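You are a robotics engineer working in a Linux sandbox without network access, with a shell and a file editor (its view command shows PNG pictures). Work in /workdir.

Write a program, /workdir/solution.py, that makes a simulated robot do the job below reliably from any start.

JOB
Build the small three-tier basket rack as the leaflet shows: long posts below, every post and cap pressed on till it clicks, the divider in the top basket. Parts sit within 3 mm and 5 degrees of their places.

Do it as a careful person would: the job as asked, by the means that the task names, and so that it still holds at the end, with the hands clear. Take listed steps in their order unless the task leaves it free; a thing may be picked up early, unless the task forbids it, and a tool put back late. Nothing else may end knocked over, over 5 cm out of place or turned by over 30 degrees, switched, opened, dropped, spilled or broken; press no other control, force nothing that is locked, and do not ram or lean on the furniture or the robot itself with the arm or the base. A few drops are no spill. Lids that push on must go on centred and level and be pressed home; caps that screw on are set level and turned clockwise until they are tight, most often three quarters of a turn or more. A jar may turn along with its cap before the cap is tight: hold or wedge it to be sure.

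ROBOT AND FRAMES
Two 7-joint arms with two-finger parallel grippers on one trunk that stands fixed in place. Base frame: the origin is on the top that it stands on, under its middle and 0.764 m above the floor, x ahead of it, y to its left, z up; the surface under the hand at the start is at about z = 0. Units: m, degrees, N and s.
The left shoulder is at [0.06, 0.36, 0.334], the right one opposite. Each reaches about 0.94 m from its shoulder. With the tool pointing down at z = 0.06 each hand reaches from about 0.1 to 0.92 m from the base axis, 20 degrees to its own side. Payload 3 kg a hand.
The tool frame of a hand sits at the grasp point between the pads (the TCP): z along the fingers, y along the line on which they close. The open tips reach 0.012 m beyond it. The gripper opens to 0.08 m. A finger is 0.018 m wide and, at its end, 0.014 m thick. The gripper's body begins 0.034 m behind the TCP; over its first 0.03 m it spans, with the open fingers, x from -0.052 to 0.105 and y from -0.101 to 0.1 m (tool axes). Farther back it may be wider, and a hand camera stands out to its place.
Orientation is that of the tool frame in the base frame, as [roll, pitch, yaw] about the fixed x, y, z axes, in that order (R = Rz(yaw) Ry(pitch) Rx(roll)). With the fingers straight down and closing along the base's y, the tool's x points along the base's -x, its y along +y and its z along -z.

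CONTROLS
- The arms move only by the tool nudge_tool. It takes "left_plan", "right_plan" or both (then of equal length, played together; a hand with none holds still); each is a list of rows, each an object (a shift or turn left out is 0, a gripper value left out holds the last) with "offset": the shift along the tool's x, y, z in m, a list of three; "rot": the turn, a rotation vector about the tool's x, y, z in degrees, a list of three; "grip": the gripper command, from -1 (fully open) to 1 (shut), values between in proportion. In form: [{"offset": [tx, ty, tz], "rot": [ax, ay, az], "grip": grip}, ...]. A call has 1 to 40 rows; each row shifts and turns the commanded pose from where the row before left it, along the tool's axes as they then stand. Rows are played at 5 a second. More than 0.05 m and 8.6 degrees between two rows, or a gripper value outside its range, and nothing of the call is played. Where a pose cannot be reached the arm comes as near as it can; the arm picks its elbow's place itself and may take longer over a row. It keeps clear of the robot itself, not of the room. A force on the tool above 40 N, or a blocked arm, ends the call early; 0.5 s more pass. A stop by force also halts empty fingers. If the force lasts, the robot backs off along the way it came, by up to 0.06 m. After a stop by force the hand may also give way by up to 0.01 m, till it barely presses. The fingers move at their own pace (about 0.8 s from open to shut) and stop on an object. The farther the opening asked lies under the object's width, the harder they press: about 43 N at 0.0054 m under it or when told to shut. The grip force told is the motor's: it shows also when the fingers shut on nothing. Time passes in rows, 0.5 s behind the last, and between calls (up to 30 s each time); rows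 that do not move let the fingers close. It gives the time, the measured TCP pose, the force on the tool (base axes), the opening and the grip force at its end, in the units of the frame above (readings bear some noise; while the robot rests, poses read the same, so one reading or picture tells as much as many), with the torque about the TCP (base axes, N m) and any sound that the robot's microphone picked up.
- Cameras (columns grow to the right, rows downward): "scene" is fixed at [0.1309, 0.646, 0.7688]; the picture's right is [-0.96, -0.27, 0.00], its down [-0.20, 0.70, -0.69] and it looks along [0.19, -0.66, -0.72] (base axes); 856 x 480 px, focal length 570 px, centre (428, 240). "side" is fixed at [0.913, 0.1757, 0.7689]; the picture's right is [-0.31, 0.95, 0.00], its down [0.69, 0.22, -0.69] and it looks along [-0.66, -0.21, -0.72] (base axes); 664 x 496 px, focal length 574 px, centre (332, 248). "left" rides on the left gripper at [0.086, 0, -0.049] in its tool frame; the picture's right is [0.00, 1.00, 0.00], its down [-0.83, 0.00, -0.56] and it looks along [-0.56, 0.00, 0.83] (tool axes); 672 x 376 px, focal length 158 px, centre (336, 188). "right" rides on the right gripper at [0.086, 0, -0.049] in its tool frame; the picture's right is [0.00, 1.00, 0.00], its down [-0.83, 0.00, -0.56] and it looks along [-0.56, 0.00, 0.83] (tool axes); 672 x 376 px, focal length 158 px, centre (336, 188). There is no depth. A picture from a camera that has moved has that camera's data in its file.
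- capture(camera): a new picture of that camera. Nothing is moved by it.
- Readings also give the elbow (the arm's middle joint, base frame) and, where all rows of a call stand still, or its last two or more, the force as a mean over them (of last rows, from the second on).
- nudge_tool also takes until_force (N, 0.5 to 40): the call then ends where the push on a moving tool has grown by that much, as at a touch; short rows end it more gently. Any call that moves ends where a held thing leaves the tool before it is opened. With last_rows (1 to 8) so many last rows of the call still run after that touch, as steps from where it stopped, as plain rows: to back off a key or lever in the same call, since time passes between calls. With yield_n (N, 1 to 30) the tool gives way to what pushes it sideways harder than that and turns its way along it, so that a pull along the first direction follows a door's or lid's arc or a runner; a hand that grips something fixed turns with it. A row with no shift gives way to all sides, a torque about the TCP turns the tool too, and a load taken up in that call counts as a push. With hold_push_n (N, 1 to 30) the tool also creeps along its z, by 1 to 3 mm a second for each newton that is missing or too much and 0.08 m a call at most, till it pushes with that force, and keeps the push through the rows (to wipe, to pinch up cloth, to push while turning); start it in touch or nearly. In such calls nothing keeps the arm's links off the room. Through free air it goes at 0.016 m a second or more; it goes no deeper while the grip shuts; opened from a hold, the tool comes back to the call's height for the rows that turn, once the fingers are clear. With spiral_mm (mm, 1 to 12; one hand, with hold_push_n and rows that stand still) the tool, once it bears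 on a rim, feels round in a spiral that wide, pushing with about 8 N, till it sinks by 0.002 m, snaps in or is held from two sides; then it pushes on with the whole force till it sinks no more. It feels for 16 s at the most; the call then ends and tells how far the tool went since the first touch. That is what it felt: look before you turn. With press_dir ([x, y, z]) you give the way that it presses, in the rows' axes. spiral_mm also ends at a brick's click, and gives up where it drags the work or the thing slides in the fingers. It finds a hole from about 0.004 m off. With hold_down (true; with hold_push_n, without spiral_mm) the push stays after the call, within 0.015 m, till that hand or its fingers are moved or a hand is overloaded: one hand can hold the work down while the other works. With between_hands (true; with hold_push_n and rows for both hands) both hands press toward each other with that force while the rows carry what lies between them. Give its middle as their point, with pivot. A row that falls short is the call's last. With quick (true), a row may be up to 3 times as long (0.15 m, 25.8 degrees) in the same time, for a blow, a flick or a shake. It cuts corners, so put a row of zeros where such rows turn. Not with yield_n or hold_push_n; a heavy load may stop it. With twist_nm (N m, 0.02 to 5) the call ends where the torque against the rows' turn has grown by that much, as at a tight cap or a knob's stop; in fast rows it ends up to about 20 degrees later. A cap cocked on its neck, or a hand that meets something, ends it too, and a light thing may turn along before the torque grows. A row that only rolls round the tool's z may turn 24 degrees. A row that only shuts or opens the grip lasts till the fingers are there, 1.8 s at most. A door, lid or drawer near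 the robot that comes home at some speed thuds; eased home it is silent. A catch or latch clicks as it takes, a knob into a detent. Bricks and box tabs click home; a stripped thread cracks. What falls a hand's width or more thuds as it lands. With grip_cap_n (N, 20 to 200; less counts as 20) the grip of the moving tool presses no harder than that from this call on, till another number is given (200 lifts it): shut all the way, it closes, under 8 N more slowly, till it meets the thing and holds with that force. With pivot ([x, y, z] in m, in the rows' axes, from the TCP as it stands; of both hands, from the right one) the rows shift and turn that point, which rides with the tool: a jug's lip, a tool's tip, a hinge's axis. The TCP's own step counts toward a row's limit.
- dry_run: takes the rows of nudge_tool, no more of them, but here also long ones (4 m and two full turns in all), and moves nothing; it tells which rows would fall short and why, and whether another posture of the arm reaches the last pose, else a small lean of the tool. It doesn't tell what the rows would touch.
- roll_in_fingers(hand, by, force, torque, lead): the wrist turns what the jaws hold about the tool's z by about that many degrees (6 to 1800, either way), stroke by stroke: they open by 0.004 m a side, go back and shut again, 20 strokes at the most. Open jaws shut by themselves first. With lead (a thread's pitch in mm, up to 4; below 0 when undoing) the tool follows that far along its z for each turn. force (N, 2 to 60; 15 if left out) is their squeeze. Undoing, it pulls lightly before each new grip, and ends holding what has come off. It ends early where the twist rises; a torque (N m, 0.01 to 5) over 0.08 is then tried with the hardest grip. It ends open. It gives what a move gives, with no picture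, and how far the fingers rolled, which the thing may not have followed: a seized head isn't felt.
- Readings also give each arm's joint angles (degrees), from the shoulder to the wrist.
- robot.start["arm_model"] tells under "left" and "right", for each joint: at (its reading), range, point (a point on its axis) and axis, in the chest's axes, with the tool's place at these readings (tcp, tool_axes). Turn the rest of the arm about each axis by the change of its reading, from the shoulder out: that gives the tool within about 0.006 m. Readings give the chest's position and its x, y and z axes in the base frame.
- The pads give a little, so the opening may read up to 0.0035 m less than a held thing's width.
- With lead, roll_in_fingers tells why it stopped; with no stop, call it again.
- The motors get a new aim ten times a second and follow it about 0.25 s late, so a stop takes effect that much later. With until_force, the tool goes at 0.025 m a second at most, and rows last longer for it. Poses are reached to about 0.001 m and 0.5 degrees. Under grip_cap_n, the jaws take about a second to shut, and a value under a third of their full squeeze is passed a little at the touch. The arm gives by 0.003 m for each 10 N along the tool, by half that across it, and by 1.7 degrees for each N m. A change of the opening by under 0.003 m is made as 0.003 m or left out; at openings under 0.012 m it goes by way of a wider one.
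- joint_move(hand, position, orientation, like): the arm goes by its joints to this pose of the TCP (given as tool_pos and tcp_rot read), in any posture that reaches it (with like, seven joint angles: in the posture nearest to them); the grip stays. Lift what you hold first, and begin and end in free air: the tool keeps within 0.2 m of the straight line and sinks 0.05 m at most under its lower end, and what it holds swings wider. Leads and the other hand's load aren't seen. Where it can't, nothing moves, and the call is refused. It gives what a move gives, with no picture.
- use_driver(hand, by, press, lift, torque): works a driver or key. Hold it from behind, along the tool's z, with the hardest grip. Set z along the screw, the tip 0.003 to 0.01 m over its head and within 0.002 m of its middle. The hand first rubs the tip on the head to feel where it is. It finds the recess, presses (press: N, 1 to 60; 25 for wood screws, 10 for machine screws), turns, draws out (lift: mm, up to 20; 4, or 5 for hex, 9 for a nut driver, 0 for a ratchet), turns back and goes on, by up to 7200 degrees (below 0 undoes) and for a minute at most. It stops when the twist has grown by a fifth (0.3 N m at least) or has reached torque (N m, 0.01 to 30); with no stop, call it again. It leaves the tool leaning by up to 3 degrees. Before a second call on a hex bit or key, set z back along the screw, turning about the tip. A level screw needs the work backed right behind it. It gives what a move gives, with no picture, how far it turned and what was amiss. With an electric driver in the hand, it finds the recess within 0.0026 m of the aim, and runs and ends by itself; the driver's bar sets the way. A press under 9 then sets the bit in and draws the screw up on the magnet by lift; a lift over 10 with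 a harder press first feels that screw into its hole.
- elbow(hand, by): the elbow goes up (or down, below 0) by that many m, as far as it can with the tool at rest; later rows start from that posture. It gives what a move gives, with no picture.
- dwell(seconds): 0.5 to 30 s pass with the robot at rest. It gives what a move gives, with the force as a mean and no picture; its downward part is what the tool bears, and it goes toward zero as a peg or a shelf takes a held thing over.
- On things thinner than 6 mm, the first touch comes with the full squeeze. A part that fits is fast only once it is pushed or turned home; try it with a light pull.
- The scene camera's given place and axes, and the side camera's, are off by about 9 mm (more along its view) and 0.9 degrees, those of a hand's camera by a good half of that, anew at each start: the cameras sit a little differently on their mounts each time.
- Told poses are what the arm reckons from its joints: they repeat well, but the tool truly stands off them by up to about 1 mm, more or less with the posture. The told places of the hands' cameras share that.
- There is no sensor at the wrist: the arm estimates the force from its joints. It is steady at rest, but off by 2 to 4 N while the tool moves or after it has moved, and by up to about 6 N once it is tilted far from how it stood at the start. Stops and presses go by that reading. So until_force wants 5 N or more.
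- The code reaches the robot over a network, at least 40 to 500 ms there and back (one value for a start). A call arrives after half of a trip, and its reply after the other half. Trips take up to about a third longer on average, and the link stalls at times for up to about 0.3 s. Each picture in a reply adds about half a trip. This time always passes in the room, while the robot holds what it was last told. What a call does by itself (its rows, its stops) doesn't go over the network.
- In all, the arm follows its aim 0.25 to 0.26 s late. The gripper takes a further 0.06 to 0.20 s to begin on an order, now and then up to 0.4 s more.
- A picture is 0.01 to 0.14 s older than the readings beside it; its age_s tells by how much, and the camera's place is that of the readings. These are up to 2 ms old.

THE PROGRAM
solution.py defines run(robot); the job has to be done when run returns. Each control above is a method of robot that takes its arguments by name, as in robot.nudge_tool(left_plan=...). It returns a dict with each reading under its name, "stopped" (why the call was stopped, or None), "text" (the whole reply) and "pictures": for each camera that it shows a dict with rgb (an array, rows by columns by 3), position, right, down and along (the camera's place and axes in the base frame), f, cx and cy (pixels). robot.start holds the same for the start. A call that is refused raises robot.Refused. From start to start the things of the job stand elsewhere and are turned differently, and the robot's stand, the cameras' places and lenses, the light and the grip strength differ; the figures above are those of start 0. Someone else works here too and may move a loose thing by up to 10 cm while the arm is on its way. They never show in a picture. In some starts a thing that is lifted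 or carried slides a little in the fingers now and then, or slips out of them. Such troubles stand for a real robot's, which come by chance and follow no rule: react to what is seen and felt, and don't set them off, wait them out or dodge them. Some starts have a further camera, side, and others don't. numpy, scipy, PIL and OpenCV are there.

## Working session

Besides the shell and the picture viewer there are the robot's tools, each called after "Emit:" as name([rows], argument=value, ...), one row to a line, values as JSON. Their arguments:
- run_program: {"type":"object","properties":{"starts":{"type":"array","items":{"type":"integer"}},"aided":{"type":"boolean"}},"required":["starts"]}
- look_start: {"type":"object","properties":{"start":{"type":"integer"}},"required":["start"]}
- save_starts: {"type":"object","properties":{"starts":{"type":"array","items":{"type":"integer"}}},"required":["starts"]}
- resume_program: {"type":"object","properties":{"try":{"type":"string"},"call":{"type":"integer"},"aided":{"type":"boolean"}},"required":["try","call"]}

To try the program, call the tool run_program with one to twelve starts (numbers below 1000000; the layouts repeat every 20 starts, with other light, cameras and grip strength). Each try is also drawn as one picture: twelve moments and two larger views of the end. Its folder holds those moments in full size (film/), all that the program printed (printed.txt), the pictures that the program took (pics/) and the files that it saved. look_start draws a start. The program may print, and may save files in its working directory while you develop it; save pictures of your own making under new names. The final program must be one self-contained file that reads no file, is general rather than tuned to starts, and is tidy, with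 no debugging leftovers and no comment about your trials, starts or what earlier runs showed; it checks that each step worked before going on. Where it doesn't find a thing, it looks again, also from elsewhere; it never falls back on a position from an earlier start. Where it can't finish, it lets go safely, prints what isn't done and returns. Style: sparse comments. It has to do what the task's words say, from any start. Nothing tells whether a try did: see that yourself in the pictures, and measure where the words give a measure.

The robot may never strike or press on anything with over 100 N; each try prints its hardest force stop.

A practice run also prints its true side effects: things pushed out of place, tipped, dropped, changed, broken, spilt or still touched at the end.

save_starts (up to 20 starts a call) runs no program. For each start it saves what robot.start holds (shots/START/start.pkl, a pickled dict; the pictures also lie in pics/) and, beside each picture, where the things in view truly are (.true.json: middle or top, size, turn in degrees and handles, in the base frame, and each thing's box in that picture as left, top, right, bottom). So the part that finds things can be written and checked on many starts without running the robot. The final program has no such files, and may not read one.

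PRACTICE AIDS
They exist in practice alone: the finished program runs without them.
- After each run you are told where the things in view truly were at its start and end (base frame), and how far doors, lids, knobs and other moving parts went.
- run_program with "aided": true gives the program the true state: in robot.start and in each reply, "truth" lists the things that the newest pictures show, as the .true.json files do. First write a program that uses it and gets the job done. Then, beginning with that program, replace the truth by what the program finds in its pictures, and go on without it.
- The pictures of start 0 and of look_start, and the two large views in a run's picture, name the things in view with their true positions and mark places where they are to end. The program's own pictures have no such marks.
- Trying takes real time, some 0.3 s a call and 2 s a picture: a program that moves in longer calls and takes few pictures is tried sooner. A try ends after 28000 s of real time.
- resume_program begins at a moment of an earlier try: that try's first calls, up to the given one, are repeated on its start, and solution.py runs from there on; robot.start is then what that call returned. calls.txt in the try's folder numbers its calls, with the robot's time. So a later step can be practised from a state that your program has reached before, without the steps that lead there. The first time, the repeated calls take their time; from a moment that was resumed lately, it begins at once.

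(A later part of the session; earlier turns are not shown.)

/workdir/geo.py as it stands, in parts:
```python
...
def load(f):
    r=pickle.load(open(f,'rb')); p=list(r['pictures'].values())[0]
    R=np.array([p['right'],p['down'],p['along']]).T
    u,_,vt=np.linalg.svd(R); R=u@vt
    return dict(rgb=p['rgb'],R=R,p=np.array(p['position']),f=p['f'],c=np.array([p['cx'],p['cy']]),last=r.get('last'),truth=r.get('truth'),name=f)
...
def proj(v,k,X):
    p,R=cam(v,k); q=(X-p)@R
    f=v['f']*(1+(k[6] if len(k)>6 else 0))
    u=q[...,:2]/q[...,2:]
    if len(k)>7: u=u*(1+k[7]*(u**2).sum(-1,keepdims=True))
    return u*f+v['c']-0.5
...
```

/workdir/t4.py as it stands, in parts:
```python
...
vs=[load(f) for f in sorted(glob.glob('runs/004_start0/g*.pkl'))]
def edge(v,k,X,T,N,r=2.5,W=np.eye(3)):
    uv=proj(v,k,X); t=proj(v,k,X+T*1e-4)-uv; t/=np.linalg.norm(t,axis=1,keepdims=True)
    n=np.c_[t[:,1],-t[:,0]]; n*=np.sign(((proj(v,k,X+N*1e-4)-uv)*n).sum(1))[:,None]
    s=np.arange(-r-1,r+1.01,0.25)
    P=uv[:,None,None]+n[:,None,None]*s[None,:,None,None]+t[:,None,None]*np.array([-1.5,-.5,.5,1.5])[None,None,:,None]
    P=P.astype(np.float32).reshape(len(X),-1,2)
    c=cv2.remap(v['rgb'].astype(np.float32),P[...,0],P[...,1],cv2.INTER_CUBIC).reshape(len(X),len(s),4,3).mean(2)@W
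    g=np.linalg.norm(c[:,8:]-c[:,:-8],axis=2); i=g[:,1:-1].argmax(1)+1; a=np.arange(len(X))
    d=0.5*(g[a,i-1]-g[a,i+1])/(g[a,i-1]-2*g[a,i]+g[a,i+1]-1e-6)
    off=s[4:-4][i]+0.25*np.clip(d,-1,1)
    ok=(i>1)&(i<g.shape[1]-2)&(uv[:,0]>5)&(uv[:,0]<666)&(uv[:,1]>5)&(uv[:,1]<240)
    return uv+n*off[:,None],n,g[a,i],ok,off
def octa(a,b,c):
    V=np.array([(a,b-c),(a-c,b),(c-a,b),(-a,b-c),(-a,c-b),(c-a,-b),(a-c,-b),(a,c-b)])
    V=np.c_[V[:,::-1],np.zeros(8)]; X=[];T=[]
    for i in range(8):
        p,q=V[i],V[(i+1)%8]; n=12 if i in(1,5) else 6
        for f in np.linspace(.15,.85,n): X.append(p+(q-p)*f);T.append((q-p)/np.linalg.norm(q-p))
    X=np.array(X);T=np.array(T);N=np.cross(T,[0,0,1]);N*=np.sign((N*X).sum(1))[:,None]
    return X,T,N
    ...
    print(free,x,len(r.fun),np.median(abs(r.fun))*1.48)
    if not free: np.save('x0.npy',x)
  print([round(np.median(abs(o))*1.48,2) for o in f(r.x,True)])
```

View /workdir/v/a.png

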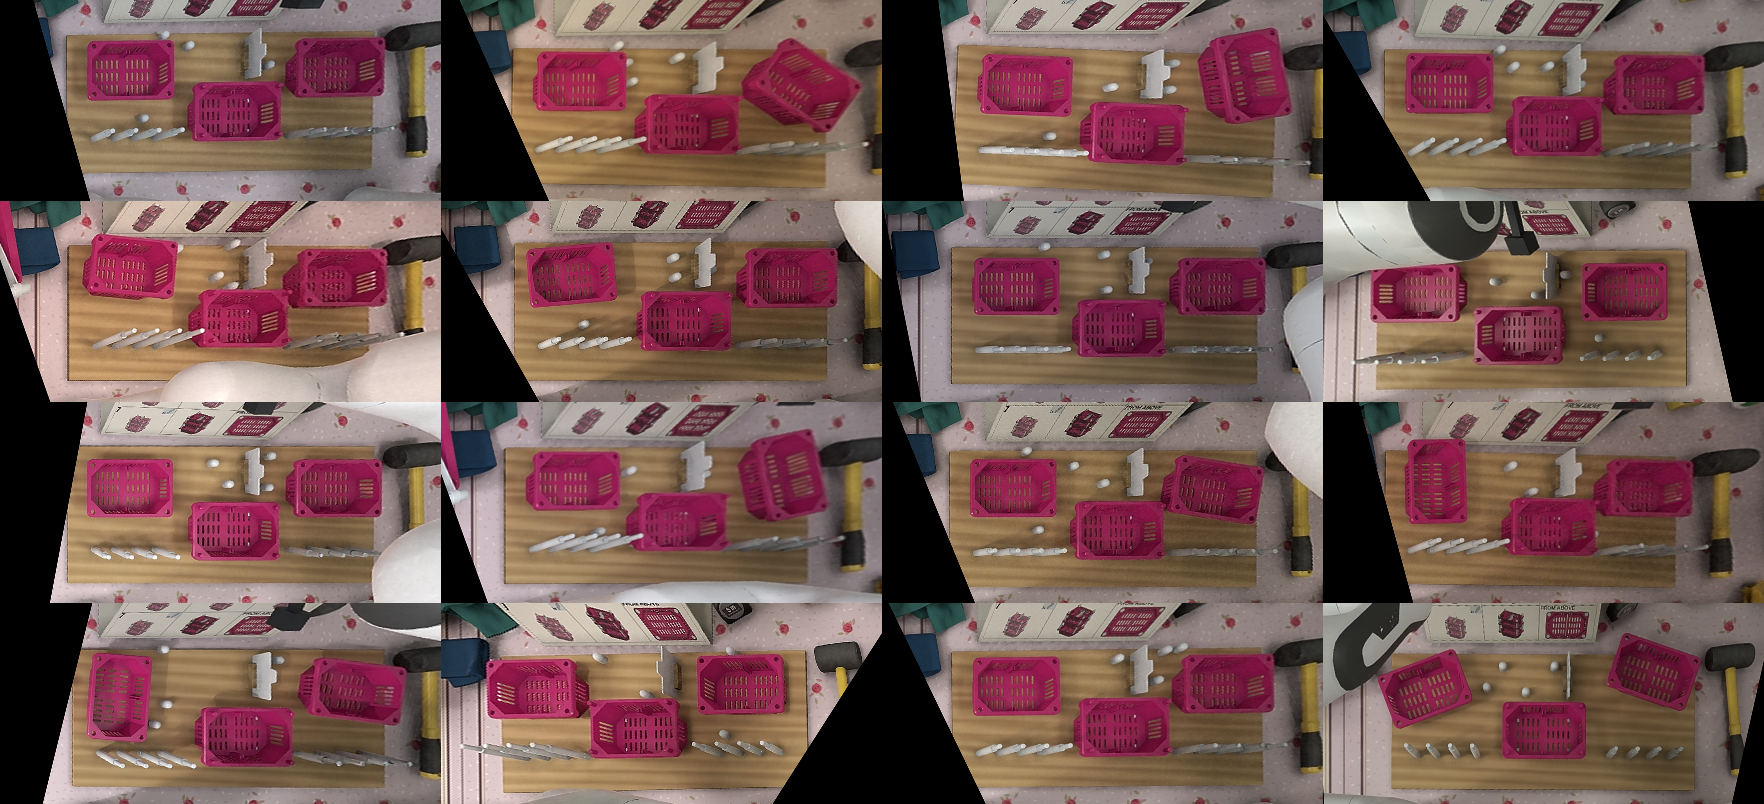

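```bash
cd /workdir; cat > t6.py <<'E'
from geo import *
for fs in (sorted(glob.glob('runs/004_start0/[gx]*.pkl'))[::2],sorted(glob.glob('runs/005_start0/*.pkl'))):
  for f in fs:
    v=load(f); h='left' if '004' in f else 'right'; l=v['last']
    Rt=Rot.from_euler('xyz',l[h+'_tcp_rot'],degrees=True).as_matrix()
    a=np.radians(34.2); M=np.array([[0,1,0],[-np.cos(a),0,-np.sin(a)],[-np.sin(a),0,np.cos(a)]]).T
    print(f[-7:],(Rt.T@(v['p']-l[h+'_tool_pos'])*1000).round(1),Rot.from_matrix(Rt.T@v['R']@M.T).as_rotvec(degrees=True).round(2))
E
python3 t6.py; python3 - <<'E'
import pickle
r=pickle.load(open('runs/005_start0/d0.pkl','rb')); print({k:v for k,v in r['last'].items() if k not in('text','truth')})
E
```

```text
g00.pkl [ 85.7   0.7 -49. ] [-0.06 -0.09 -0.  ]
g02.pkl [ 85.9   0.5 -48.9] [-0.01  0.   -0.1 ]
g04.pkl [ 86.3   0.5 -49. ] [-0.08  0.04 -0.08]
g06.pkl [ 85.4   0.1 -49.4] [-0.06 -0.1   0.13]
g08.pkl [ 85.6  -0.6 -49.1] [ 0.04 -0.06  0.07]
g10.pkl [ 85.4   0.4 -49.1] [-0.02 -0.15 -0.1 ]
g12.pkl [ 85.6   0.4 -49.4] [-0.1  -0.04  0.06]
g14.pkl [ 85.2  -0.9 -49.3] [ 0.07 -0.06  0.03]
g16.pkl [ 85.2  -0.2 -48.8] [ 0.06 -0.09 -0.02]
g18.pkl [ 86.3   0.4 -48.5] [-0.08  0.03 -0.1 ]
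0/x.pkl [ 85.7   0.6 -48.7] [ 0.01 -0.13  0.  ]
/a0.pkl [ 86.1  -0.2 -49.1] [ 0.1  -0.03  0.05]
/b0.pkl [ 86.   -0.1 -49.4] [ 0.07 -0.03  0.04]
/c0.pkl [ 86.1   0.1 -48.9] [ 0.07 -0.02  0.05]
/c1.pkl [ 86.1  -0.2 -49.7] [ 0.12 -0.    0.02]
/c2.pkl [ 85.7  -0.4 -49.4] [ 0.03  0.   -0.01]
/c3.pkl [ 86.1   0.1 -49.6] [ 0.1  -0.01  0.1 ]
/d0.pkl [ 86.   -0.4 -49.4] [0.07 0.06 0.01]
/d1.pkl [ 86.1  -0.2 -49.3] [ 0.03 -0.04  0.02]
/d2.pkl [ 85.8  -0.3 -49.8] [0.06 0.02 0.07]
/d3.pkl [ 86.1  -0.2 -49.6] [0.11 0.03 0.05]
{'stopped': None, 'time': 26.6, 'left_tool_pos': [0.3994, 0.6204, 0.5008], 'left_tcp_rot': [-179.9, 0.1, -150.2], 'left_ft_force': [-1.6, -1.3, 1.2], 'left_ft_torque': [0.19, 0.06, -0.19], 'left_gripper_width': 0.08, 'left_grip_force': 0.0, 'left_joint angles': [-11.9, -25.3, -20.1, 118.0, -8.4, 85.9, 0.3], 'left_elbow': [-0.009, 0.374, 0.6531], 'right_tool_pos': [0.2547, -0.0679, 0.1331], 'right_tcp_rot': [-179.9, 0.1, -45.0], 'right_ft_force': [-2.7, -6.9, 23.5], 'right_ft_torque': [0.07, 0.15, -0.05], 'right_gripper_width': 0.0148, 'right_grip_force': 42.8, 'right_joint angles': [40.4, -9.1, 17.7, 165.1, 7.0, 23.6, -83.5], 'right_elbow': [0.065, -0.3231, 0.6581], "right joints allow a turn about the tool's z of": [240.0, -130.0], 'chest position': [-0.0, 0.0001, 0.3341], 'chest axes': [[1.0, 0.0, 0.0002], [0.0, 1.0, 0.0], [-0.0002, 0.0, 1.0]], 'pictures': {}}
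```

```bash
cd /workdir; sed -e 's/^def edge/for v in vs:\n    l=v["last"]; Rt=Rot.from_euler("xyz",l["left_tcp_rot"],degrees=True).as_matrix(); a=np.radians(34.2); M=np.array([[0,1,0],[-np.cos(a),0,-np.sin(a)],[-np.sin(a),0,np.cos(a)]]).T; v["R"]=Rt@M; v["p"]=l["left_tool_pos"]+Rt@[0.086,0,-0.049]\ndef edge/' -e "s/np.save('x0.npy',x)/pass/" t4.py > t4b.py; python3 t4b.py | cut -c1-330; cat > t7.py <<'E'
from t4 import *
x=np.load('x0.npy')
def place(x,j,X,vec=False):
    p=x[8+4*j:12+4*j];R=Rot.from_euler('z',p[3]).as_matrix()
    return X@R.T+(0 if vec else p[:3])
# per-view apparent basket position vs told-camera/tool discrepancy
for i,v in enumerate(vs):
    j=int(i>=11);X,T,N=octa(*x[16:19])
    uv,n,g,ok,off=edge(v,x[:8],place(x,j,X),place(x,j,T,1),place(x,j,N,1)); ok&=g>14
    def f(y):
        z=x.copy();z[8+4*j:12+4*j]+=y*1e-3
        return ((proj(v,z[:8],place(z,j,X))-uv)*n).sum(1)[ok]
    r=least_squares(f,np.zeros(4),loss='cauchy',f_scale=0.3)
    l=v['last'];Rt=Rot.from_euler("xyz",l["left_tcp_rot"],degrees=True).as_matrix()
    print(i,r.x.round(2),(np.median(abs(r.fun))*1.48).round(2),((v['p']-l['left_tool_pos']-Rt@[0.086,0,-0.049])*1000).round(1))
E
python3 t7.py
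```

```text
[] [-0.0026  0.0023 -0.0069  0.0108 -0.0016  0.002   0.      0.      0.3099  0.0206  0.0596 -0.0014  0.4096  0.2654  0.0546 -0.0024  0.0911  0.0594  0.0324] 989 0.25578861964738653
[] [-0.0025  0.0023 -0.007   0.0111 -0.0021  0.0019  0.      0.      0.3098  0.0206  0.0596 -0.0013  0.4096  0.2653  0.0547 -0.0022  0.0912  0.0594  0.0324] 1033 0.25919211569511996
[] [-0.0025  0.0023 -0.0069  0.011  -0.002   0.0019  0.      0.      0.3098  0.0206  0.0596 -0.0013  0.4096  0.2653  0.0547 -0.0021  0.0912  0.0594  0.0324] 1033 0.2575413435630153
[6] [-0.0025  0.0022 -0.0067  0.0103 -0.0021  0.002   0.0045  0.      0.3099  0.0206  0.0595 -0.0012  0.4096  0.2653  0.0546 -0.0023  0.0907  0.0591  0.0323] 1033 0.24709954189973082
[6, 7] [-0.0025  0.0019 -0.0055  0.0093 -0.002   0.0019 -0.0023 -0.011   0.3099  0.0206  0.0593 -0.0009  0.4096  0.2653  0.0544 -0.0022  0.0911  0.0592  0.0323] 1033 0.23435304780304414
[np.float64(0.2), np.float64(0.27), np.float64(0.29), np.float64(0.22), np.float64(0.14), np.float64(0.22), np.float64(0.17), np.float64(0.18), np.float64(0.15), np.float64(0.28), np.float64(0.2), np.float64(0.29), np.float64(0.29), np.float64(0.22), np.float64(0.56), np.float64(0.18), np.float64(0.22), np.float64(0.37), np.floa
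0 [-0.14  0.1  -0.09  2.68] 0.13 [ 0.3  0.7 -0.1]
1 [-0.12  0.09  0.09 -0.04] 0.09 [ 0.4  0.8 -0.1]
2 [ 0.08 -0.04 -0.05  2.12] 0.11 [ 0.4  0.3 -0.1]
3 [-0.1   0.04  0.03 -1.62] 0.16 [ 0.5  0.8 -0.2]
4 [ 0.13  0.21 -0.19  2.68] 0.11 [0.5 0.3 0.2]
5 [ 0.18 -0.03 -0.29 -0.23] 0.11 [ 0.8  0.7 -0.3]
6 [-0.05  0.04 -0.08 -0.1 ] 0.14 [ 0.4  0.6 -0. ]
7 [-0.11  0.12  0.17 -3.34] 0.14 [0.6 0.7 0. ]
8 [ 0.12 -0.14 -0.18  2.1 ] 0.11 [ 0.6  0.4 -0.1]
9 [ 0.06 -0.06  0.02 -0.66] 0.12 [0.6 0.5 0.3]
10 [ 0.25 -0.16  0.08  1.87] 0.12 [ 0.7  0.3 -0.1]
11 [ 0.02 -0.45  0.02  0.51] 0.14 [0.1 0.2 0.1]
12 [-0.25  0.11  0.41 -0.15] 0.18 [0.5 0.4 0.2]
13 [ 0.01  0.01  0.1  -0.33] 0.11 [ 0.4  0.6 -0.1]
14 [-0.07 -0.37 -0.47  1.01] 0.13 [ 0.9  0.8 -0.2]
15 [-0.02  0.04 -0.25 -3.23] 0.1 [0.6 0.5 0. ]
16 [ 0.16  0.04 -0.05 -1.9 ] 0.13 [ 0.7  0.4 -0.2]
17 [-0.    0.03  0.26  0.43] 0.14 [0.5 0.8 0. ]
18 [ 0.21  0.34 -0.56 -1.92] 0.12 [ 0.4  0.5 -0.3]
19 [-0.19 -0.12 -0.07  0.28] 0.16 [0.2 0.6 0.2]
```

```bash
cd /workdir; cat > t8.py <<'E'
from geo import *
x=np.load('x0.npy'); k=x[:6]
def plane(n,ax,off,a,b,res):
    v=load(f'runs/006_start0/{n}.pkl'); l=v['last']
    p=np.array(l['right_tool_pos']);R=Rot.from_euler('xyz',l['right_tcp_rot'],degrees=True).as_matrix()
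    A,Z=np.meshgrid(np.arange(a[0],a[1],res),np.arange(b[0],b[1],res))
    X=np.stack([A,A*0+off,Z] if ax==0 else [A*0+off,A,Z],-1)@R.T+p
    uv=proj(v,k,X).astype(np.float32)
    im=cv2.remap(v['rgb'],uv[...,0],uv[...,1],cv2.INTER_CUBIC)[:,:,::-1]; im=np.clip(im*1.3,0,255).astype(np.uint8).copy()
    for t in np.arange(-0.3,0.3,0.01):
        c=int(round((t-a[0])/res)); r=int(round((t-b[0])/res))
        cv2.putText(im,f'{t*100:.0f}',(c-6,12),0,0.35,(0,0,255)); cv2.putText(im,f'{t*100:.0f}',(2,r+4),0,0.35,(0,0,255))
        for u in np.arange(-0.3,0.3,0.01): cv2.circle(im,(c,int(round((u-b[0])/res))),1,(0,255,0),-1)
    return im
res=0.00028
ims=[plane('s4',0,0,(-0.09,0.13),(-0.125,0.06),res),plane('s5',1,0,(-0.11,0.11),(-0.125,0.06),res),plane('s0',0,-0.004,(-0.09,0.13),(-0.125,0.06),res),plane('s6',1,-0.04,(-0.11,0.11),(-0.125,0.06),res)]
cv2.imwrite('v/a.png',np.vstack([np.hstack(ims[i:i+2]) for i in range(0,4,2)]))
E
python3 t8.py
```

```text
(no output)
```

View /workdir/v/a.png

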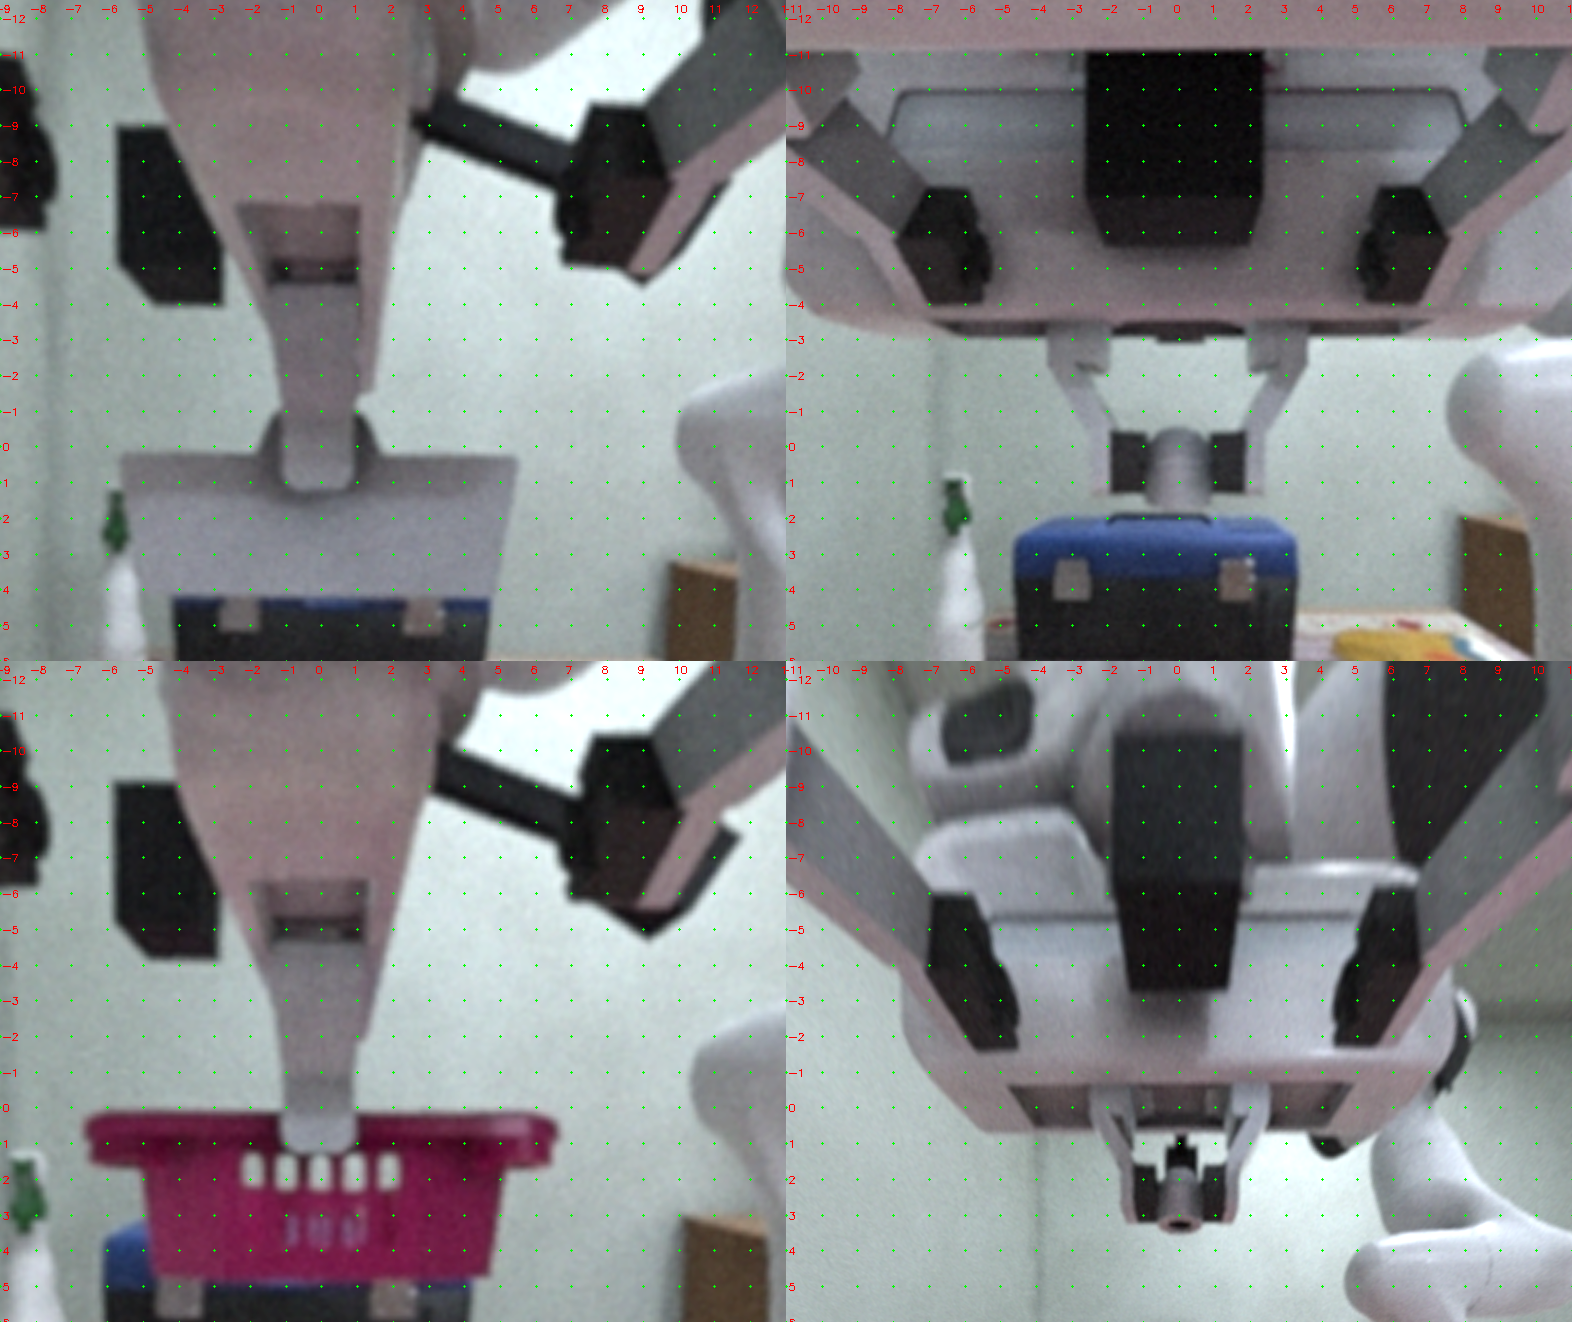

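```bash
mkdir -p /workdir/src; cd /workdir/src; cat > a_model.py <<'E'
"""Builds the three-tier basket rack: posts, baskets, caps and divider, guided by the hand cameras."""
import cv2
import numpy as np
from scipy import ndimage
from scipy.spatial import ConvexHull
from scipy.spatial.transform import Rotation

# Sizes of the parts (m). A basket's origin is the middle of its rim's top, x along its length;
# the others have theirs in the middle of their foot.
BOARD_Z = 0.009
RIM = (0.100, 0.068)
MOUTH = (0.0911, 0.0594, 0.0324)
CORNERS = [(x, y) for x in (-0.088, 0.088) for y in (-0.056, 0.056)]
BASKET_HEIGHT, FOOTED_HEIGHT, BOSS, FLOOR = 0.046, 0.051, 0.012, 0.0025
WALL_SLOPE = 10.0
PEG, SPIGOT, PEG_RADIUS, POST_RADIUS = 0.012, 0.024, 0.005, 0.008
LENGTH = {'long post': 0.102, 'short post': 0.082, 'cap': 0.022, 'divider': 0.052}
CAP_RADIUS = 0.0095
KIT = {'footed basket': 1, 'basket': 2, 'long post': 4, 'short post': 4, 'cap': 4, 'divider': 1}
UP = np.array([0.0, 0.0, 1.0])


def turn(axis, degrees):
    return Rotation.from_euler(axis, degrees, degrees=True).as_matrix()


def pose(position=(0, 0, 0), rotation=np.eye(3)):
    T = np.eye(4)
    T[:3, :3], T[:3, 3] = rotation, position
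    return T


def inverse(T):
    return pose(-T[:3, :3].T @ T[:3, 3], T[:3, :3].T)


def apply(T, points):
    return np.asarray(points) @ T[:3, :3].T + T[:3, 3]


def shifted(T, by):
    return pose(T[:3, 3] + by, T[:3, :3])


def raised(T, by):
    return shifted(T, UP * by)


def difference(A, B):
    """Shift and rotation vector (rad) that take B to A."""
    return np.r_[A[:3, 3] - B[:3, 3], Rotation.from_matrix(A[:3, :3] @ B[:3, :3].T).as_rotvec()]


def displaced(T, step):
    return pose(T[:3, 3] + step[:3], Rotation.from_rotvec(step[3:]).as_matrix() @ T[:3, :3])


def lean(T):
    return np.degrees(np.arccos(np.clip(T[2, 2], -1, 1)))


def heading(T):
    return np.degrees(np.arctan2(T[1, 0], T[0, 0]))


def unit(v):
    return v / (np.linalg.norm(v, axis=-1, keepdims=True) + 1e-12)


def pointing(yaw, pitch=0.0, roll=0.0):
    """Tool axes: fingers down, then leant about the closing line (pitch) and across it (roll)."""
    return turn('z', yaw) @ turn('y', pitch) @ turn('x', roll) @ np.diag([-1.0, 1.0, -1.0])


class Solid:
    """A convex piece: its faces, and points along its edges with the two faces that meet there."""

    def __init__(self, vertices, spacing=0.002):
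        vertices = np.asarray(vertices, float)
        hull = ConvexHull(vertices)
        self.vertices = vertices[hull.vertices]
        self.faces = hull.equations[np.unique(hull.equations.round(5), axis=0, return_index=True)[1]]
        self.centre = (vertices.min(0) + vertices.max(0)) / 2
        self.radius = np.linalg.norm(vertices - self.centre, axis=1).max()
        rows = []
        for i, (corners, others) in enumerate(zip(hull.simplices, hull.neighbors)):
            for k, j in enumerate(others):
                first, second = hull.equations[i, :3], hull.equations[j, :3]
                if j > i and first @ second < 0.9999:
                    a, b = vertices[np.delete(corners, k)]
                    rows += [np.r_[p, step, first, second] for p, step in along(a, b, spacing)]
        self.edges = np.array(rows).reshape(-1, 4, 3)

    def entry(self, eye, rays):
        """How far along each ray it is entered (in ray lengths); inf for a miss."""
        out = np.full(len(rays), np.inf)
        near = np.linalg.norm(np.cross(unit(rays), self.centre - eye), axis=1) < self.radius
        if near.any():
            rate = rays[near] @ self.faces[:, :3].T
            t = -(self.faces[:, :3] @ eye + self.faces[:, 3]) / np.where(abs(rate) < 1e-12, 1e-12, rate)
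            enter, leave = np.where(rate < 0, t, 0).max(1), np.where(rate >= 0, t, np.inf).min(1)
            out[near] = np.where(enter < leave, enter, np.inf)
        return out


def along(a, b, spacing):
    n = int(np.ceil(np.linalg.norm(b - a) / spacing))
    return [(a + (b - a) * (i + 0.5) / n, (b - a) / n) for i in range(n)]


def lathe(profile, x=0.0, y=0.0, sides=32):
    angles = np.arange(sides) * 2 * np.pi / sides
    return [(x + r * np.cos(a), y + r * np.sin(a), z) for r, z in profile for a in angles]


def octagon(a, b, cut, z):
    half = [(a, b - cut), (a - cut, b), (cut - a, b), (-a, b - cut)]
    return [(s * x, s * y, z) for s in (1, -1) for x, y in half]


def box(low, high):
    return [(x, y, z) for x in (low[0], high[0]) for y in (low[1], high[1]) for z in (low[2], high[2])]


def pin(z, top, x=0.0, y=0.0):
    return Solid(lathe([(PEG_RADIUS, z), (PEG_RADIUS, top - 0.001), (PEG_RADIUS - 0.001, top)], x, y))


class Shape:
    def __init__(self, kind):
        self.pink = 'basket' in kind
        self.creases = np.zeros((0, 2, 3))
        if self.pink:
            rim = [(0.010, 0.0), (0.012, -0.002), (0.012, -0.007)]
            self.solids = [Solid([p for c in CORNERS for p in lathe(rim, *c)], 0.003),
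                           Solid(octagon(0.0936, 0.0619, 0.0335, -0.002)
                                 + octagon(0.0855, 0.0538, 0.029, -BASKET_HEIGHT), 0.004)]
            if kind == 'footed basket':
                self.solids += [pin(0, PEG, *c) for c in CORNERS]
            mouth = np.array(octagon(*MOUTH, 0.0))
            self.creases = np.array([e for a, b in zip(mouth, np.roll(mouth, -1, 0)) for e in along(a, b, 0.003)[1:-1]])
            self.height = FOOTED_HEIGHT if kind == 'footed basket' else BASKET_HEIGHT
        elif kind == 'cap':
            dome = [(CAP_RADIUS * np.cos(a), 0.0140 + 0.008 * np.sin(a)) for a in np.radians([0, 20, 40, 60, 80])]
            self.solids = [Solid(lathe([(CAP_RADIUS, 0)] + dome, sides=24))]
        elif kind == 'divider':
            self.solids = [Solid([(s * x, y, z) for x, z in outline for s in (-1, 1) for y in (-0.0015, 0.0015)])
                           for outline in ([(0.049, 0), (0.056, 0.040)], [(0.017, 0.040), (0.013, LENGTH[kind])])]
        else:
            shoulder = LENGTH[kind] - SPIGOT
            self.solids = [Solid(lathe([(POST_RADIUS, 0), (POST_RADIUS, shoulder)])), pin(shoulder, LENGTH[kind])]
        self.vertices = np.vstack([s.vertices for s in self.solids])


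SHAPES = {kind: Shape(kind) for kind in KIT}


class Part:
    def __init__(self, kind, T):
        self.kind, self.shape, self.T = kind, SHAPES[kind], T

    @property
    def middle(self):
        return apply(self.T, (self.shape.vertices.min(0) + self.shape.vertices.max(0)) / 2)

    @property
    def span(self):
        z = apply(self.T, self.shape.vertices)[:, 2]
        return z.min(), z.max()


HAND = [((-0.020, -0.101, -0.060), (0.020, 0.101, -0.034)), ((-0.033, -0.104, -0.130), (0.033, 0.104, -0.058)),
        ((-0.053, -0.018, -0.086), (-0.025, 0.018, -0.043)), ((0.064, -0.022, -0.105), (0.114, 0.022, -0.046)),
        ((0.025, -0.008, -0.102), (0.070, 0.008, -0.068)), ((-0.045, -0.090, -0.160), (0.045, 0.045, -0.100))]


def finger_boxes(opening):
    h = opening / 2
    one = [((-0.010, h, -0.008), (0.010, h + 0.015, 0.012)),
           ((-0.011, h + 0.009, -0.036), (0.011, h + 0.027, -0.012))]
    return one + [((a[0], -b[1], a[2]), (b[0], -a[1], b[2])) for a, b in one]

E
cat > b_vision.py <<'E'

CAMERA = pose((0.086, 0, -0.049), turn('y', -34.2) @ turn('z', 90))
PALM_ROW = 305


class Camera:
    """What is learnt about a hand camera: its true seat on the mount, and the board's colour in it."""

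    def __init__(self):
        self.seat = np.eye(4)
        self.wood = (0.6, 0.26)


class View:
    def __init__(self, picture, camera, opening):
        u, _, vt = np.linalg.svd(np.array([picture['right'], picture['down'], picture['along']]).T)
        self.told = pose(picture['position'], u @ vt)
        self.tool = self.told @ inverse(CAMERA)
        self.camera = camera
        self.f, self.centre = picture['f'], np.array([picture['cx'], picture['cy']]) - 0.5
        self.rgb = picture['rgb'].astype(np.float32)
        logs = np.log(cv2.GaussianBlur(self.rgb, (0, 0), 0.6) + 3)
        self.warm, self.red = logs[..., 0] - logs[..., 2], logs[..., 0] - logs[..., 1]
        pad, stem = (box(*b) for b in finger_boxes(opening)[:2])
        self.fingers = [np.array(pad + stem) * (1, side, 1) for side in (1, -1)]
        self.grade()

    @property
    def T(self):
        return self.told @ self.camera.seat

    def grade(self):
        """Rates each pixel as basket pink, as white plastic and as free of the hand."""
        warm, red = self.warm - self.camera.wood[0], self.red - self.camera.wood[1]
        self.pink = np.clip((red - warm / 2 - 0.22) / 0.3, 0, 1)
        self.white = np.clip((-warm - 0.12) / 0.26, 0, 1) * np.clip(1 - self.pink * 2, 0, 1)
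        self.white *= np.clip((self.rgb.mean(2) - 25) / 20, 0, 1) * np.clip((warm + 1.0) / 0.15, 0, 1)
        free = np.ones(self.pink.shape, np.uint8)
        free[PALM_ROW:] = 0
        for finger in self.fingers:
            outline = cv2.convexHull(self.project(apply(self.tool, finger))[0].round().astype(np.int32))
            cv2.fillConvexPoly(free, outline, 0)
        self.free = cv2.erode(free, np.ones((3, 3))).astype(np.float32)

    def project(self, points):
        local = apply(inverse(self.T), points)
        depth = local[..., 2]
        pixels = local[..., :2] / np.maximum(depth, 1e-3)[..., None] * self.f + self.centre
        return np.where(depth[..., None] > 0.01, pixels, -999.0), local

    @staticmethod
    def read(image, pixels, method=cv2.INTER_LINEAR):
        pixels = np.clip(pixels, -999, 9999).astype(np.float32)
        return cv2.remap(image, pixels[..., 0], pixels[..., 1], method)


def outline(view, part, scene):
    """The part's edges that the view should show: points, tangent-plane normals, weights, crease flags."""
    eye = apply(inverse(part.T), view.T[:3, 3])
    rows = []
    for index, solid in enumerate(part.shape.solids):
        point, step, first, second = solid.edges.transpose(1, 0, 2)
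        a, b = ((point - eye) * first).sum(1), ((point - eye) * second).sum(1)
        normal = unit(first * abs(b)[:, None] + second * abs(a)[:, None])
        rows.append(np.c_[point, step, normal, np.full(len(a), index)][a * b < 0])
    if eye[2] > 0.01:
        point, step = part.shape.creases.transpose(1, 0, 2)
        rows.append(np.c_[point, step, unit(np.cross(step, point - eye)), np.full(len(step), -1)])
    rows = np.vstack(rows)
    owner, points, normals = rows[:, 9], apply(part.T, rows[:, :3]), rows[:, 6:9] @ part.T[:3, :3].T
    rays = points - view.T[:3, 3]
    reach = np.linalg.norm(rays, axis=1)
    weights = np.linalg.norm(np.cross(rows[:, 3:6] @ part.T[:3, :3].T, unit(rays)), axis=1) / reach * view.f
    keep = view.read(view.free, view.project(points)[0][None])[0] > 0.9
    beside = rays + normals * (2.0 * reach / view.f)[:, None]
    for other in [part] + [p for p in scene if p is not part]:
        local = inverse(other.T)
        eye, middle = apply(local, view.T[:3, 3]), apply(local, part.middle)
        if other is not part and other.shape.pink and other.shape.solids[1].entry(middle, UP[None])[0] == 0:
            continue
        for index, solid in enumerate(other.shape.solids):
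            test = keep & (owner != index) & ((owner >= 0) | (index > 1)) if other is part else keep
            entry = solid.entry(eye, beside[test] @ local[:3, :3].T)
            blends = (other.shape.pink == part.shape.pink) & (owner[test] >= 0)
            keep[np.flatnonzero(test)[entry < np.where(blends, np.inf, 1.0)]] = False
    return points[keep], normals[keep], np.minimum(weights[keep], 3.0) / 3.0, owner[keep] < 0


class Edges:
    """A part's edges in one view, each with the place where the picture shows it."""

    def __init__(self, view, part, scene, reach):
        self.view, self.part = view, part
        points, normals, self.expected, crease = outline(view, part, scene)
        self.points, self.outer = apply(inverse(part.T), points), ~crease
        self.normal = unit((normals @ view.T[:3, :3])[:, :2])
        self.found, self.weight = view.project(points)[0], np.zeros(len(points))
        if not len(points):
            return
        steps = np.arange(-reach - 2, reach + 2.01, 0.5)
        line = self.found[:, None] + self.normal[:, None] * steps[:, None]
        tangent = (self.normal[:, ::-1] * (1, -1))[:, None]
        colour = sum(view.read(view.rgb, line + tangent * k, cv2.INTER_CUBIC) for k in (-0.8, 0, 0.8)) / 3
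        match = view.read(view.pink if part.shape.pink else view.white, line)
        inside, outside = match[:, :-8], match[:, 8:]
        # A change of brightness alone may be shading, so it counts for little at an outline.
        own = unit(colour[:, :-8])
        change = colour[:, 6:-2] - colour[:, 2:-6]
        change -= np.where(crease, 0.0, 0.75)[:, None, None] * own * (change * own).sum(2, keepdims=True)
        strength = np.linalg.norm(change, axis=2) * 100 / (colour[:, 4:-4].mean(2) + 30)
        gate = np.where(crease[:, None], np.minimum(inside, outside),
                        np.clip(inside * 2, 0, 1) * np.clip(0.35 + 1.5 * (inside - outside), 0, 1))
        peak = (strength[:, 1:-1] >= strength[:, :-2]) & (strength[:, 1:-1] > strength[:, 2:])
        sure = (gate * strength ** 2 / (strength ** 2 + 8.0 ** 2))[:, 1:-1] * peak
        best = (sure * np.exp(-0.5 * (steps[5:-5] / reach) ** 2)).argmax(1)
        i = np.arange(len(best))
        a, b, c = (strength[i, best + k] for k in range(3))
        offset = steps[best + 5] + np.clip(0.25 * (a - c) / np.minimum(a - 2 * b + c, -1e-6), -0.25, 0.25)
        self.found = self.found + self.normal * offset[:, None]
        self.weight = self.expected * sure[i, best] * np.where(crease, 0.6, 1.0)

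    def errors(self):
        """Pixel errors, the edge points, and the errors' gradients by those points."""
        points = apply(self.part.T, self.points)
        pixels, local = self.view.project(points)
        depth = np.maximum(local[:, 2:], 0.01)
        gradient = np.c_[self.normal, -(self.normal * local[:, :2]).sum(1, keepdims=True) / depth] * self.view.f / depth
        return ((pixels - self.found) * self.normal).sum(1), points, gradient @ self.view.T[:3, :3].T


class Body:
    """Parts that move as one in a fit, with the doubt in their pose (mm and degrees along the given axes)."""

    def __init__(self, parts, doubt, axes=np.eye(3), shown=None):
        self.parts, self.shown = parts, parts if shown is None else shown
        scale = np.r_[np.full(3, 1e-3), np.full(3, np.pi / 180)] * doubt
        self.stiffness = np.kron(np.eye(2), axes).T / scale[:, None]
        self.start = self.T = pose(np.mean([p.middle for p in self.shown], 0))

    def move(self, step):
        moved = displaced(self.T, step)
        for part in self.parts:
            part.T = moved @ inverse(self.T) @ part.T
        self.T = moved


def fit(bodies, views, scene, reaches=(5, 3, 2, 2), cameras=()):
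    """Moves the bodies (and reseats the cameras) till their edges lie on those in the views."""
    size = 6 * (len(bodies) + len(cameras)) + 1
    seat_stiffness = np.diag(1 / np.r_[np.full(3, 0.006), np.full(3, 0.012)])
    swell = 0.0
    for reach in reaches:
        edges = [(i, Edges(v, p, scene, reach)) for i, b in enumerate(bodies) for p in b.shown for v in views]
        for width in (0.6 * reach, 0.35 * reach, 0.2 * reach):
            H, g = np.zeros((size, size)), np.zeros(size)
            priors = [(b.stiffness, difference(b.T, b.start)) for b in bodies]
            priors += [(seat_stiffness, difference(c.seat, np.eye(4))) for c in cameras]
            for i, (stiffness, strain) in enumerate(priors):
                H[6 * i:6 * i + 6, 6 * i:6 * i + 6] = stiffness.T @ stiffness
                g[6 * i:6 * i + 6] = stiffness.T @ stiffness @ strain
            H[-1, -1], g[-1] = 25.0, 25.0 * swell
            for i, e in edges:
                error, points, gradient = e.errors()
                error = error + swell * e.outer
                J = np.zeros((len(error), size))
                J[:, 6 * i:6 * i + 6] = np.c_[gradient, np.cross(points - bodies[i].T[:3, 3], gradient)]
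                J[:, -1] = e.outer
                if e.view.camera in cameras:
                    k, axes = 6 * (len(bodies) + cameras.index(e.view.camera)), e.view.told[:3, :3]
                    J[:, k:k + 6] = -np.c_[gradient @ axes, np.cross(points - e.view.T[:3, 3], gradient) @ axes]
                weight = e.weight / (1 + (error / width) ** 2) / (0.22 * reach) ** 2
                H += J.T @ (J * weight[:, None])
                g += J.T @ (error * weight)
            step = -np.linalg.solve(H, g)
            for i, body in enumerate(bodies):
                body.move(step[6 * i:6 * i + 6])
            for i, camera in enumerate(cameras, len(bodies)):
                camera.seat = displaced(camera.seat, step[6 * i:6 * i + 6])
            swell += step[-1]


def support(parts, views, scene):
    """How much of the parts' outline the views confirm, and how much they should show (in 3 px lengths)."""
    seen = expected = 0.0
    for e in (Edges(view, part, scene, 2) for part in parts for view in views):
        good = np.clip(2.2 * e.weight, 0, e.expected) * np.exp(-(e.errors()[0] / 1.1) ** 4)
        seen, expected = seen + good[e.outer].sum(), expected + e.expected[e.outer].sum()
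    return seen, expected


def share(parts, views, scene):
    seen, expected = support(parts, views, scene)
    return seen / (expected + 2.0)

E
cat > c_arm.py <<'E'

class Trouble(Exception):
    """A step did not work out; the job looks again and goes on from what it finds."""


class Arm:
    def __init__(self, link, name):
        self.link, self.name = link, name
        self.side = 1 if name == 'left' else -1
        self.camera = Camera()
        start = link.reply
        model = start['arm_model'][name]
        chest = pose(start['chest position'], np.array(start['chest axes']).T)
        self.zero, self.range = np.array(model['at']), np.array(model['range'])
        self.points, self.axes = apply(chest, model['point']), unit(np.array(model['axis']) @ chest[:3, :3].T)
        self.tip = chest @ pose(model['tcp'], np.array(model['tool_axes']).T)
        self.aim = self.T
        self.held = self.hold = None

    def reading(self, key):
        return self.link.reply[f'{self.name}_{key}']

    @property
    def T(self):
        return pose(self.reading('tool_pos'), turn('xyz', self.reading('tcp_rot')))

    @property
    def joints(self):
        return np.array(self.reading('joint angles'))

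    @property
    def opening(self):
        return self.reading('gripper_width')

    @property
    def push(self):
        return self.reading('ft_force')[2]

    def forward(self, q):
        """Joint points, joint axes and tool poses for many postures at once."""
        R, p = np.tile(np.eye(3), (len(q), 1, 1)), np.zeros((len(q), 3))
        points, axes = [], []
        for point, axis, angle in zip(self.points, self.axes, np.radians(q - self.zero).T):
            points.append(R @ point + p)
            axes.append(R @ axis)
            R = R @ Rotation.from_rotvec(angle[:, None] * axis).as_matrix()
            p = points[-1] - R @ point
        return np.stack(points, 1), np.stack(axes, 1), R @ self.tip[:3, 3] + p, R @ self.tip[:3, :3]

    def solve(self, poses):
        """Postures for many tool poses, the joints' points and axes, and the room (degrees) to the joint stops."""
        poses = np.asarray(poses)
        q = np.tile([0.0, -10.0, 0.0, 135.0, 0.0, 55.0, 0.0], (len(poses), 1))
        outward = poses[:, :3, 3] - self.points[0]
        bearing = np.degrees(np.arctan2(outward[:, 1], outward[:, 0]))
        q[:, 0], q[:, 2] = -self.side * 0.75 * bearing, -self.side * 0.25 * bearing
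        yaw = np.degrees(np.arctan2(-poses[:, 0, 1], poses[:, 1, 1]))
        middle = self.range[6].mean()
        q[:, 6] = (self.side * (yaw - bearing) - middle + 180) % 360 - 180 + middle
        for _ in range(12):
            points, axes, p, R = self.forward(q)
            error = np.c_[poses[:, :3, 3] - p,
                          0.3 * Rotation.from_matrix(poses[:, :3, :3] @ R.transpose(0, 2, 1)).as_rotvec()]
            J = np.concatenate([np.cross(axes, p[:, None] - points), 0.3 * axes], 2)
            step = J @ np.linalg.solve(J.transpose(0, 2, 1) @ J + 1e-4 * np.eye(6), error[..., None])
            q += np.clip(np.degrees(step[..., 0]), -20, 20)
        room = np.minimum(q - self.range[:, 0], self.range[:, 1] - q).min(1)
        return q, points, axes, np.where(np.linalg.norm(error, axis=1) < 0.002, room, -90.0)

    def between(self, A, B):
        """Tool poses from A to B, turning about the vertical the way that the wrist allows."""
        twist = Rotation.from_matrix(B[:3, :3] @ A[:3, :3].T).as_quat()
        yaw = (np.degrees(2 * np.arctan2(twist[2], twist[3])) + 180) % 360 - 180
        if abs(yaw) > 20:
            q = self.solve([A, B])[0]
            wanted = self.side * (q[1] - q[0]) @ np.array([-1, 0, -1, 0, 0, 0, 1])
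            yaw += 360 * round((wanted - yaw) / 360)
        rest = Rotation.from_matrix(turn('z', -yaw) @ B[:3, :3] @ A[:3, :3].T).as_rotvec()
        shift = B[:3, 3] - A[:3, 3]
        n = int(max(np.linalg.norm(shift) / 0.035, (abs(yaw) + np.degrees(np.linalg.norm(rest))) / 8)) + 1
        return [pose(A[:3, 3] + shift * s, turn('z', yaw * s) @ Rotation.from_rotvec(rest * s).as_matrix() @ A[:3, :3])
                for s in np.arange(1, n + 1) / n]

    def rows(self, poses):
        rows = []
        for A, B in zip([self.aim] + poses, poses):
            step = inverse(A) @ B
            rows.append({'offset': step[:3, 3].tolist(),
                         'rot': Rotation.from_matrix(step[:3, :3]).as_rotvec(degrees=True).tolist()})
        return rows

    def play(self, poses, opening=None, **options):
        """Runs through the poses; False where the arm was stopped."""
        for i in range(0, len(poses), 40):
            rows = self.rows(poses[i:i + 40])
            if opening is not None:
                rows[0]['grip'] = float(np.clip(1 - opening / 0.04, -1, 1))
            reply = self.link.call('nudge_tool', **{f'{self.name}_plan': rows}, **options)
            self.aim = poses[i:i + 40][-1]
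            if reply['stopped']:
                self.aim = self.T
                return False
        return True

    def line(self, goal, step=0.035, **options):
        error = difference(goal, self.aim)
        n = int(max(np.linalg.norm(error[:3]) / step, np.degrees(np.linalg.norm(error[3:])) / 8)) + 1
        return self.play([displaced(self.aim, error * s) for s in np.arange(1, n + 1) / n], **options)

    def move(self, *goals, **options):
        """Moves through free air, by way of each goal."""
        poses = [self.aim]
        for goal in goals:
            poses += self.between(poses[-1], goal)
        if not self.play(poses[1:] + poses[-1:], **options):
            raise Trouble(f'{self.name} arm: {self.link.reply["stopped"]}')
        error = difference(goals[-1], self.T)
        if np.linalg.norm(error[:3]) > 0.003 or np.linalg.norm(error[3:]) > 0.02:
            self.aim = self.T
            if np.linalg.norm(error[:3]) > 0.015 or np.linalg.norm(error[3:]) > 0.1 or not self.line(goals[-1]):
                raise Trouble(f'{self.name} arm falls short')

    def grip(self, opening):
        return self.play([self.aim], opening)

    def look(self):
        picture = self.link.robot.capture(camera=self.name)['pictures'][self.name]
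        return View(picture, self.camera, self.opening)


class Link:
    """The robot, its latest readings, and the clicks it has heard."""

    def __init__(self, robot):
        self.robot, self.reply, self.clicks = robot, robot.start, 0

    def call(self, control, **arguments):
        self.reply = getattr(self.robot, control)(**arguments)
        self.clicks += any(line.startswith('heard') and ('snap' in line or 'click' in line)
                           for line in self.reply['text'].splitlines())
        return self.reply

E
cat > ../exp.py <<'E'
import pickle
np.set_printoptions(precision=4,suppress=True,linewidth=170)
def run(robot):
    link=Link(robot); arms={n:Arm(link,n) for n in('left','right')}
    def park(a): a.move(pose((0.40,0.62*a.side,0.5),pointing(30*a.side)))
    data=[]
    for a in arms.values():
        a.move(raised(a.aim,0.08)); park(a)
    for a in arms.values():
        s=-a.side
        V=[((0.38,0.22*s,0.2),(-30*s,0)),((0.38,0.22*s,0.2),(90*s,0)),((0.38,0.22*s,0.2),(210*s,0)),
           ((0.37,0,0.17),(210*s,0)),((0.37,0,0.17),(90*s,0)),((0.37,0,0.17),(-30*s,0)),((0.38,0,0.17),(0,30)),((0.32,0,0.17),(0,-15))]
        a.move(pose((0.38,0,0.35),pointing(0)))
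        for p,o in V:
            T=pose(p,pointing(*o)); a.move(T)
            q,_,_,room=a.solve([T]); print(a.name,a.joints,q[0].round(0),room.round(0))
            pic=robot.capture(camera=a.name)['pictures'][a.name]; data.append((a.name,pic,a.opening))
        if a.name=='left':
            for k in range(4):
                G=pose((0.33+0.01*k,0.01*k,0.2),pointing(-50*k)); a.move(G); e=[]
                for i in range(6):
                    d=difference(G,a.T); e.append(np.r_[d[:2]*1000,np.degrees(d[5])].round(1).tolist())
                    a.play([displaced(a.aim,d)])
                print(e)
        a.move(pose((0.38,0,0.35),pointing(0))); park(a)
    pickle.dump((data,robot.start.get('truth'),link.reply.get('truth')),open('survey.pkl','wb'))
E
cd ..; cat src/[abc]_*.py exp.py > solution.py; python3 -c "
import time;t=time.time();import solution;print(time.time()-t)"
```

```text
0.5295326709747314
```

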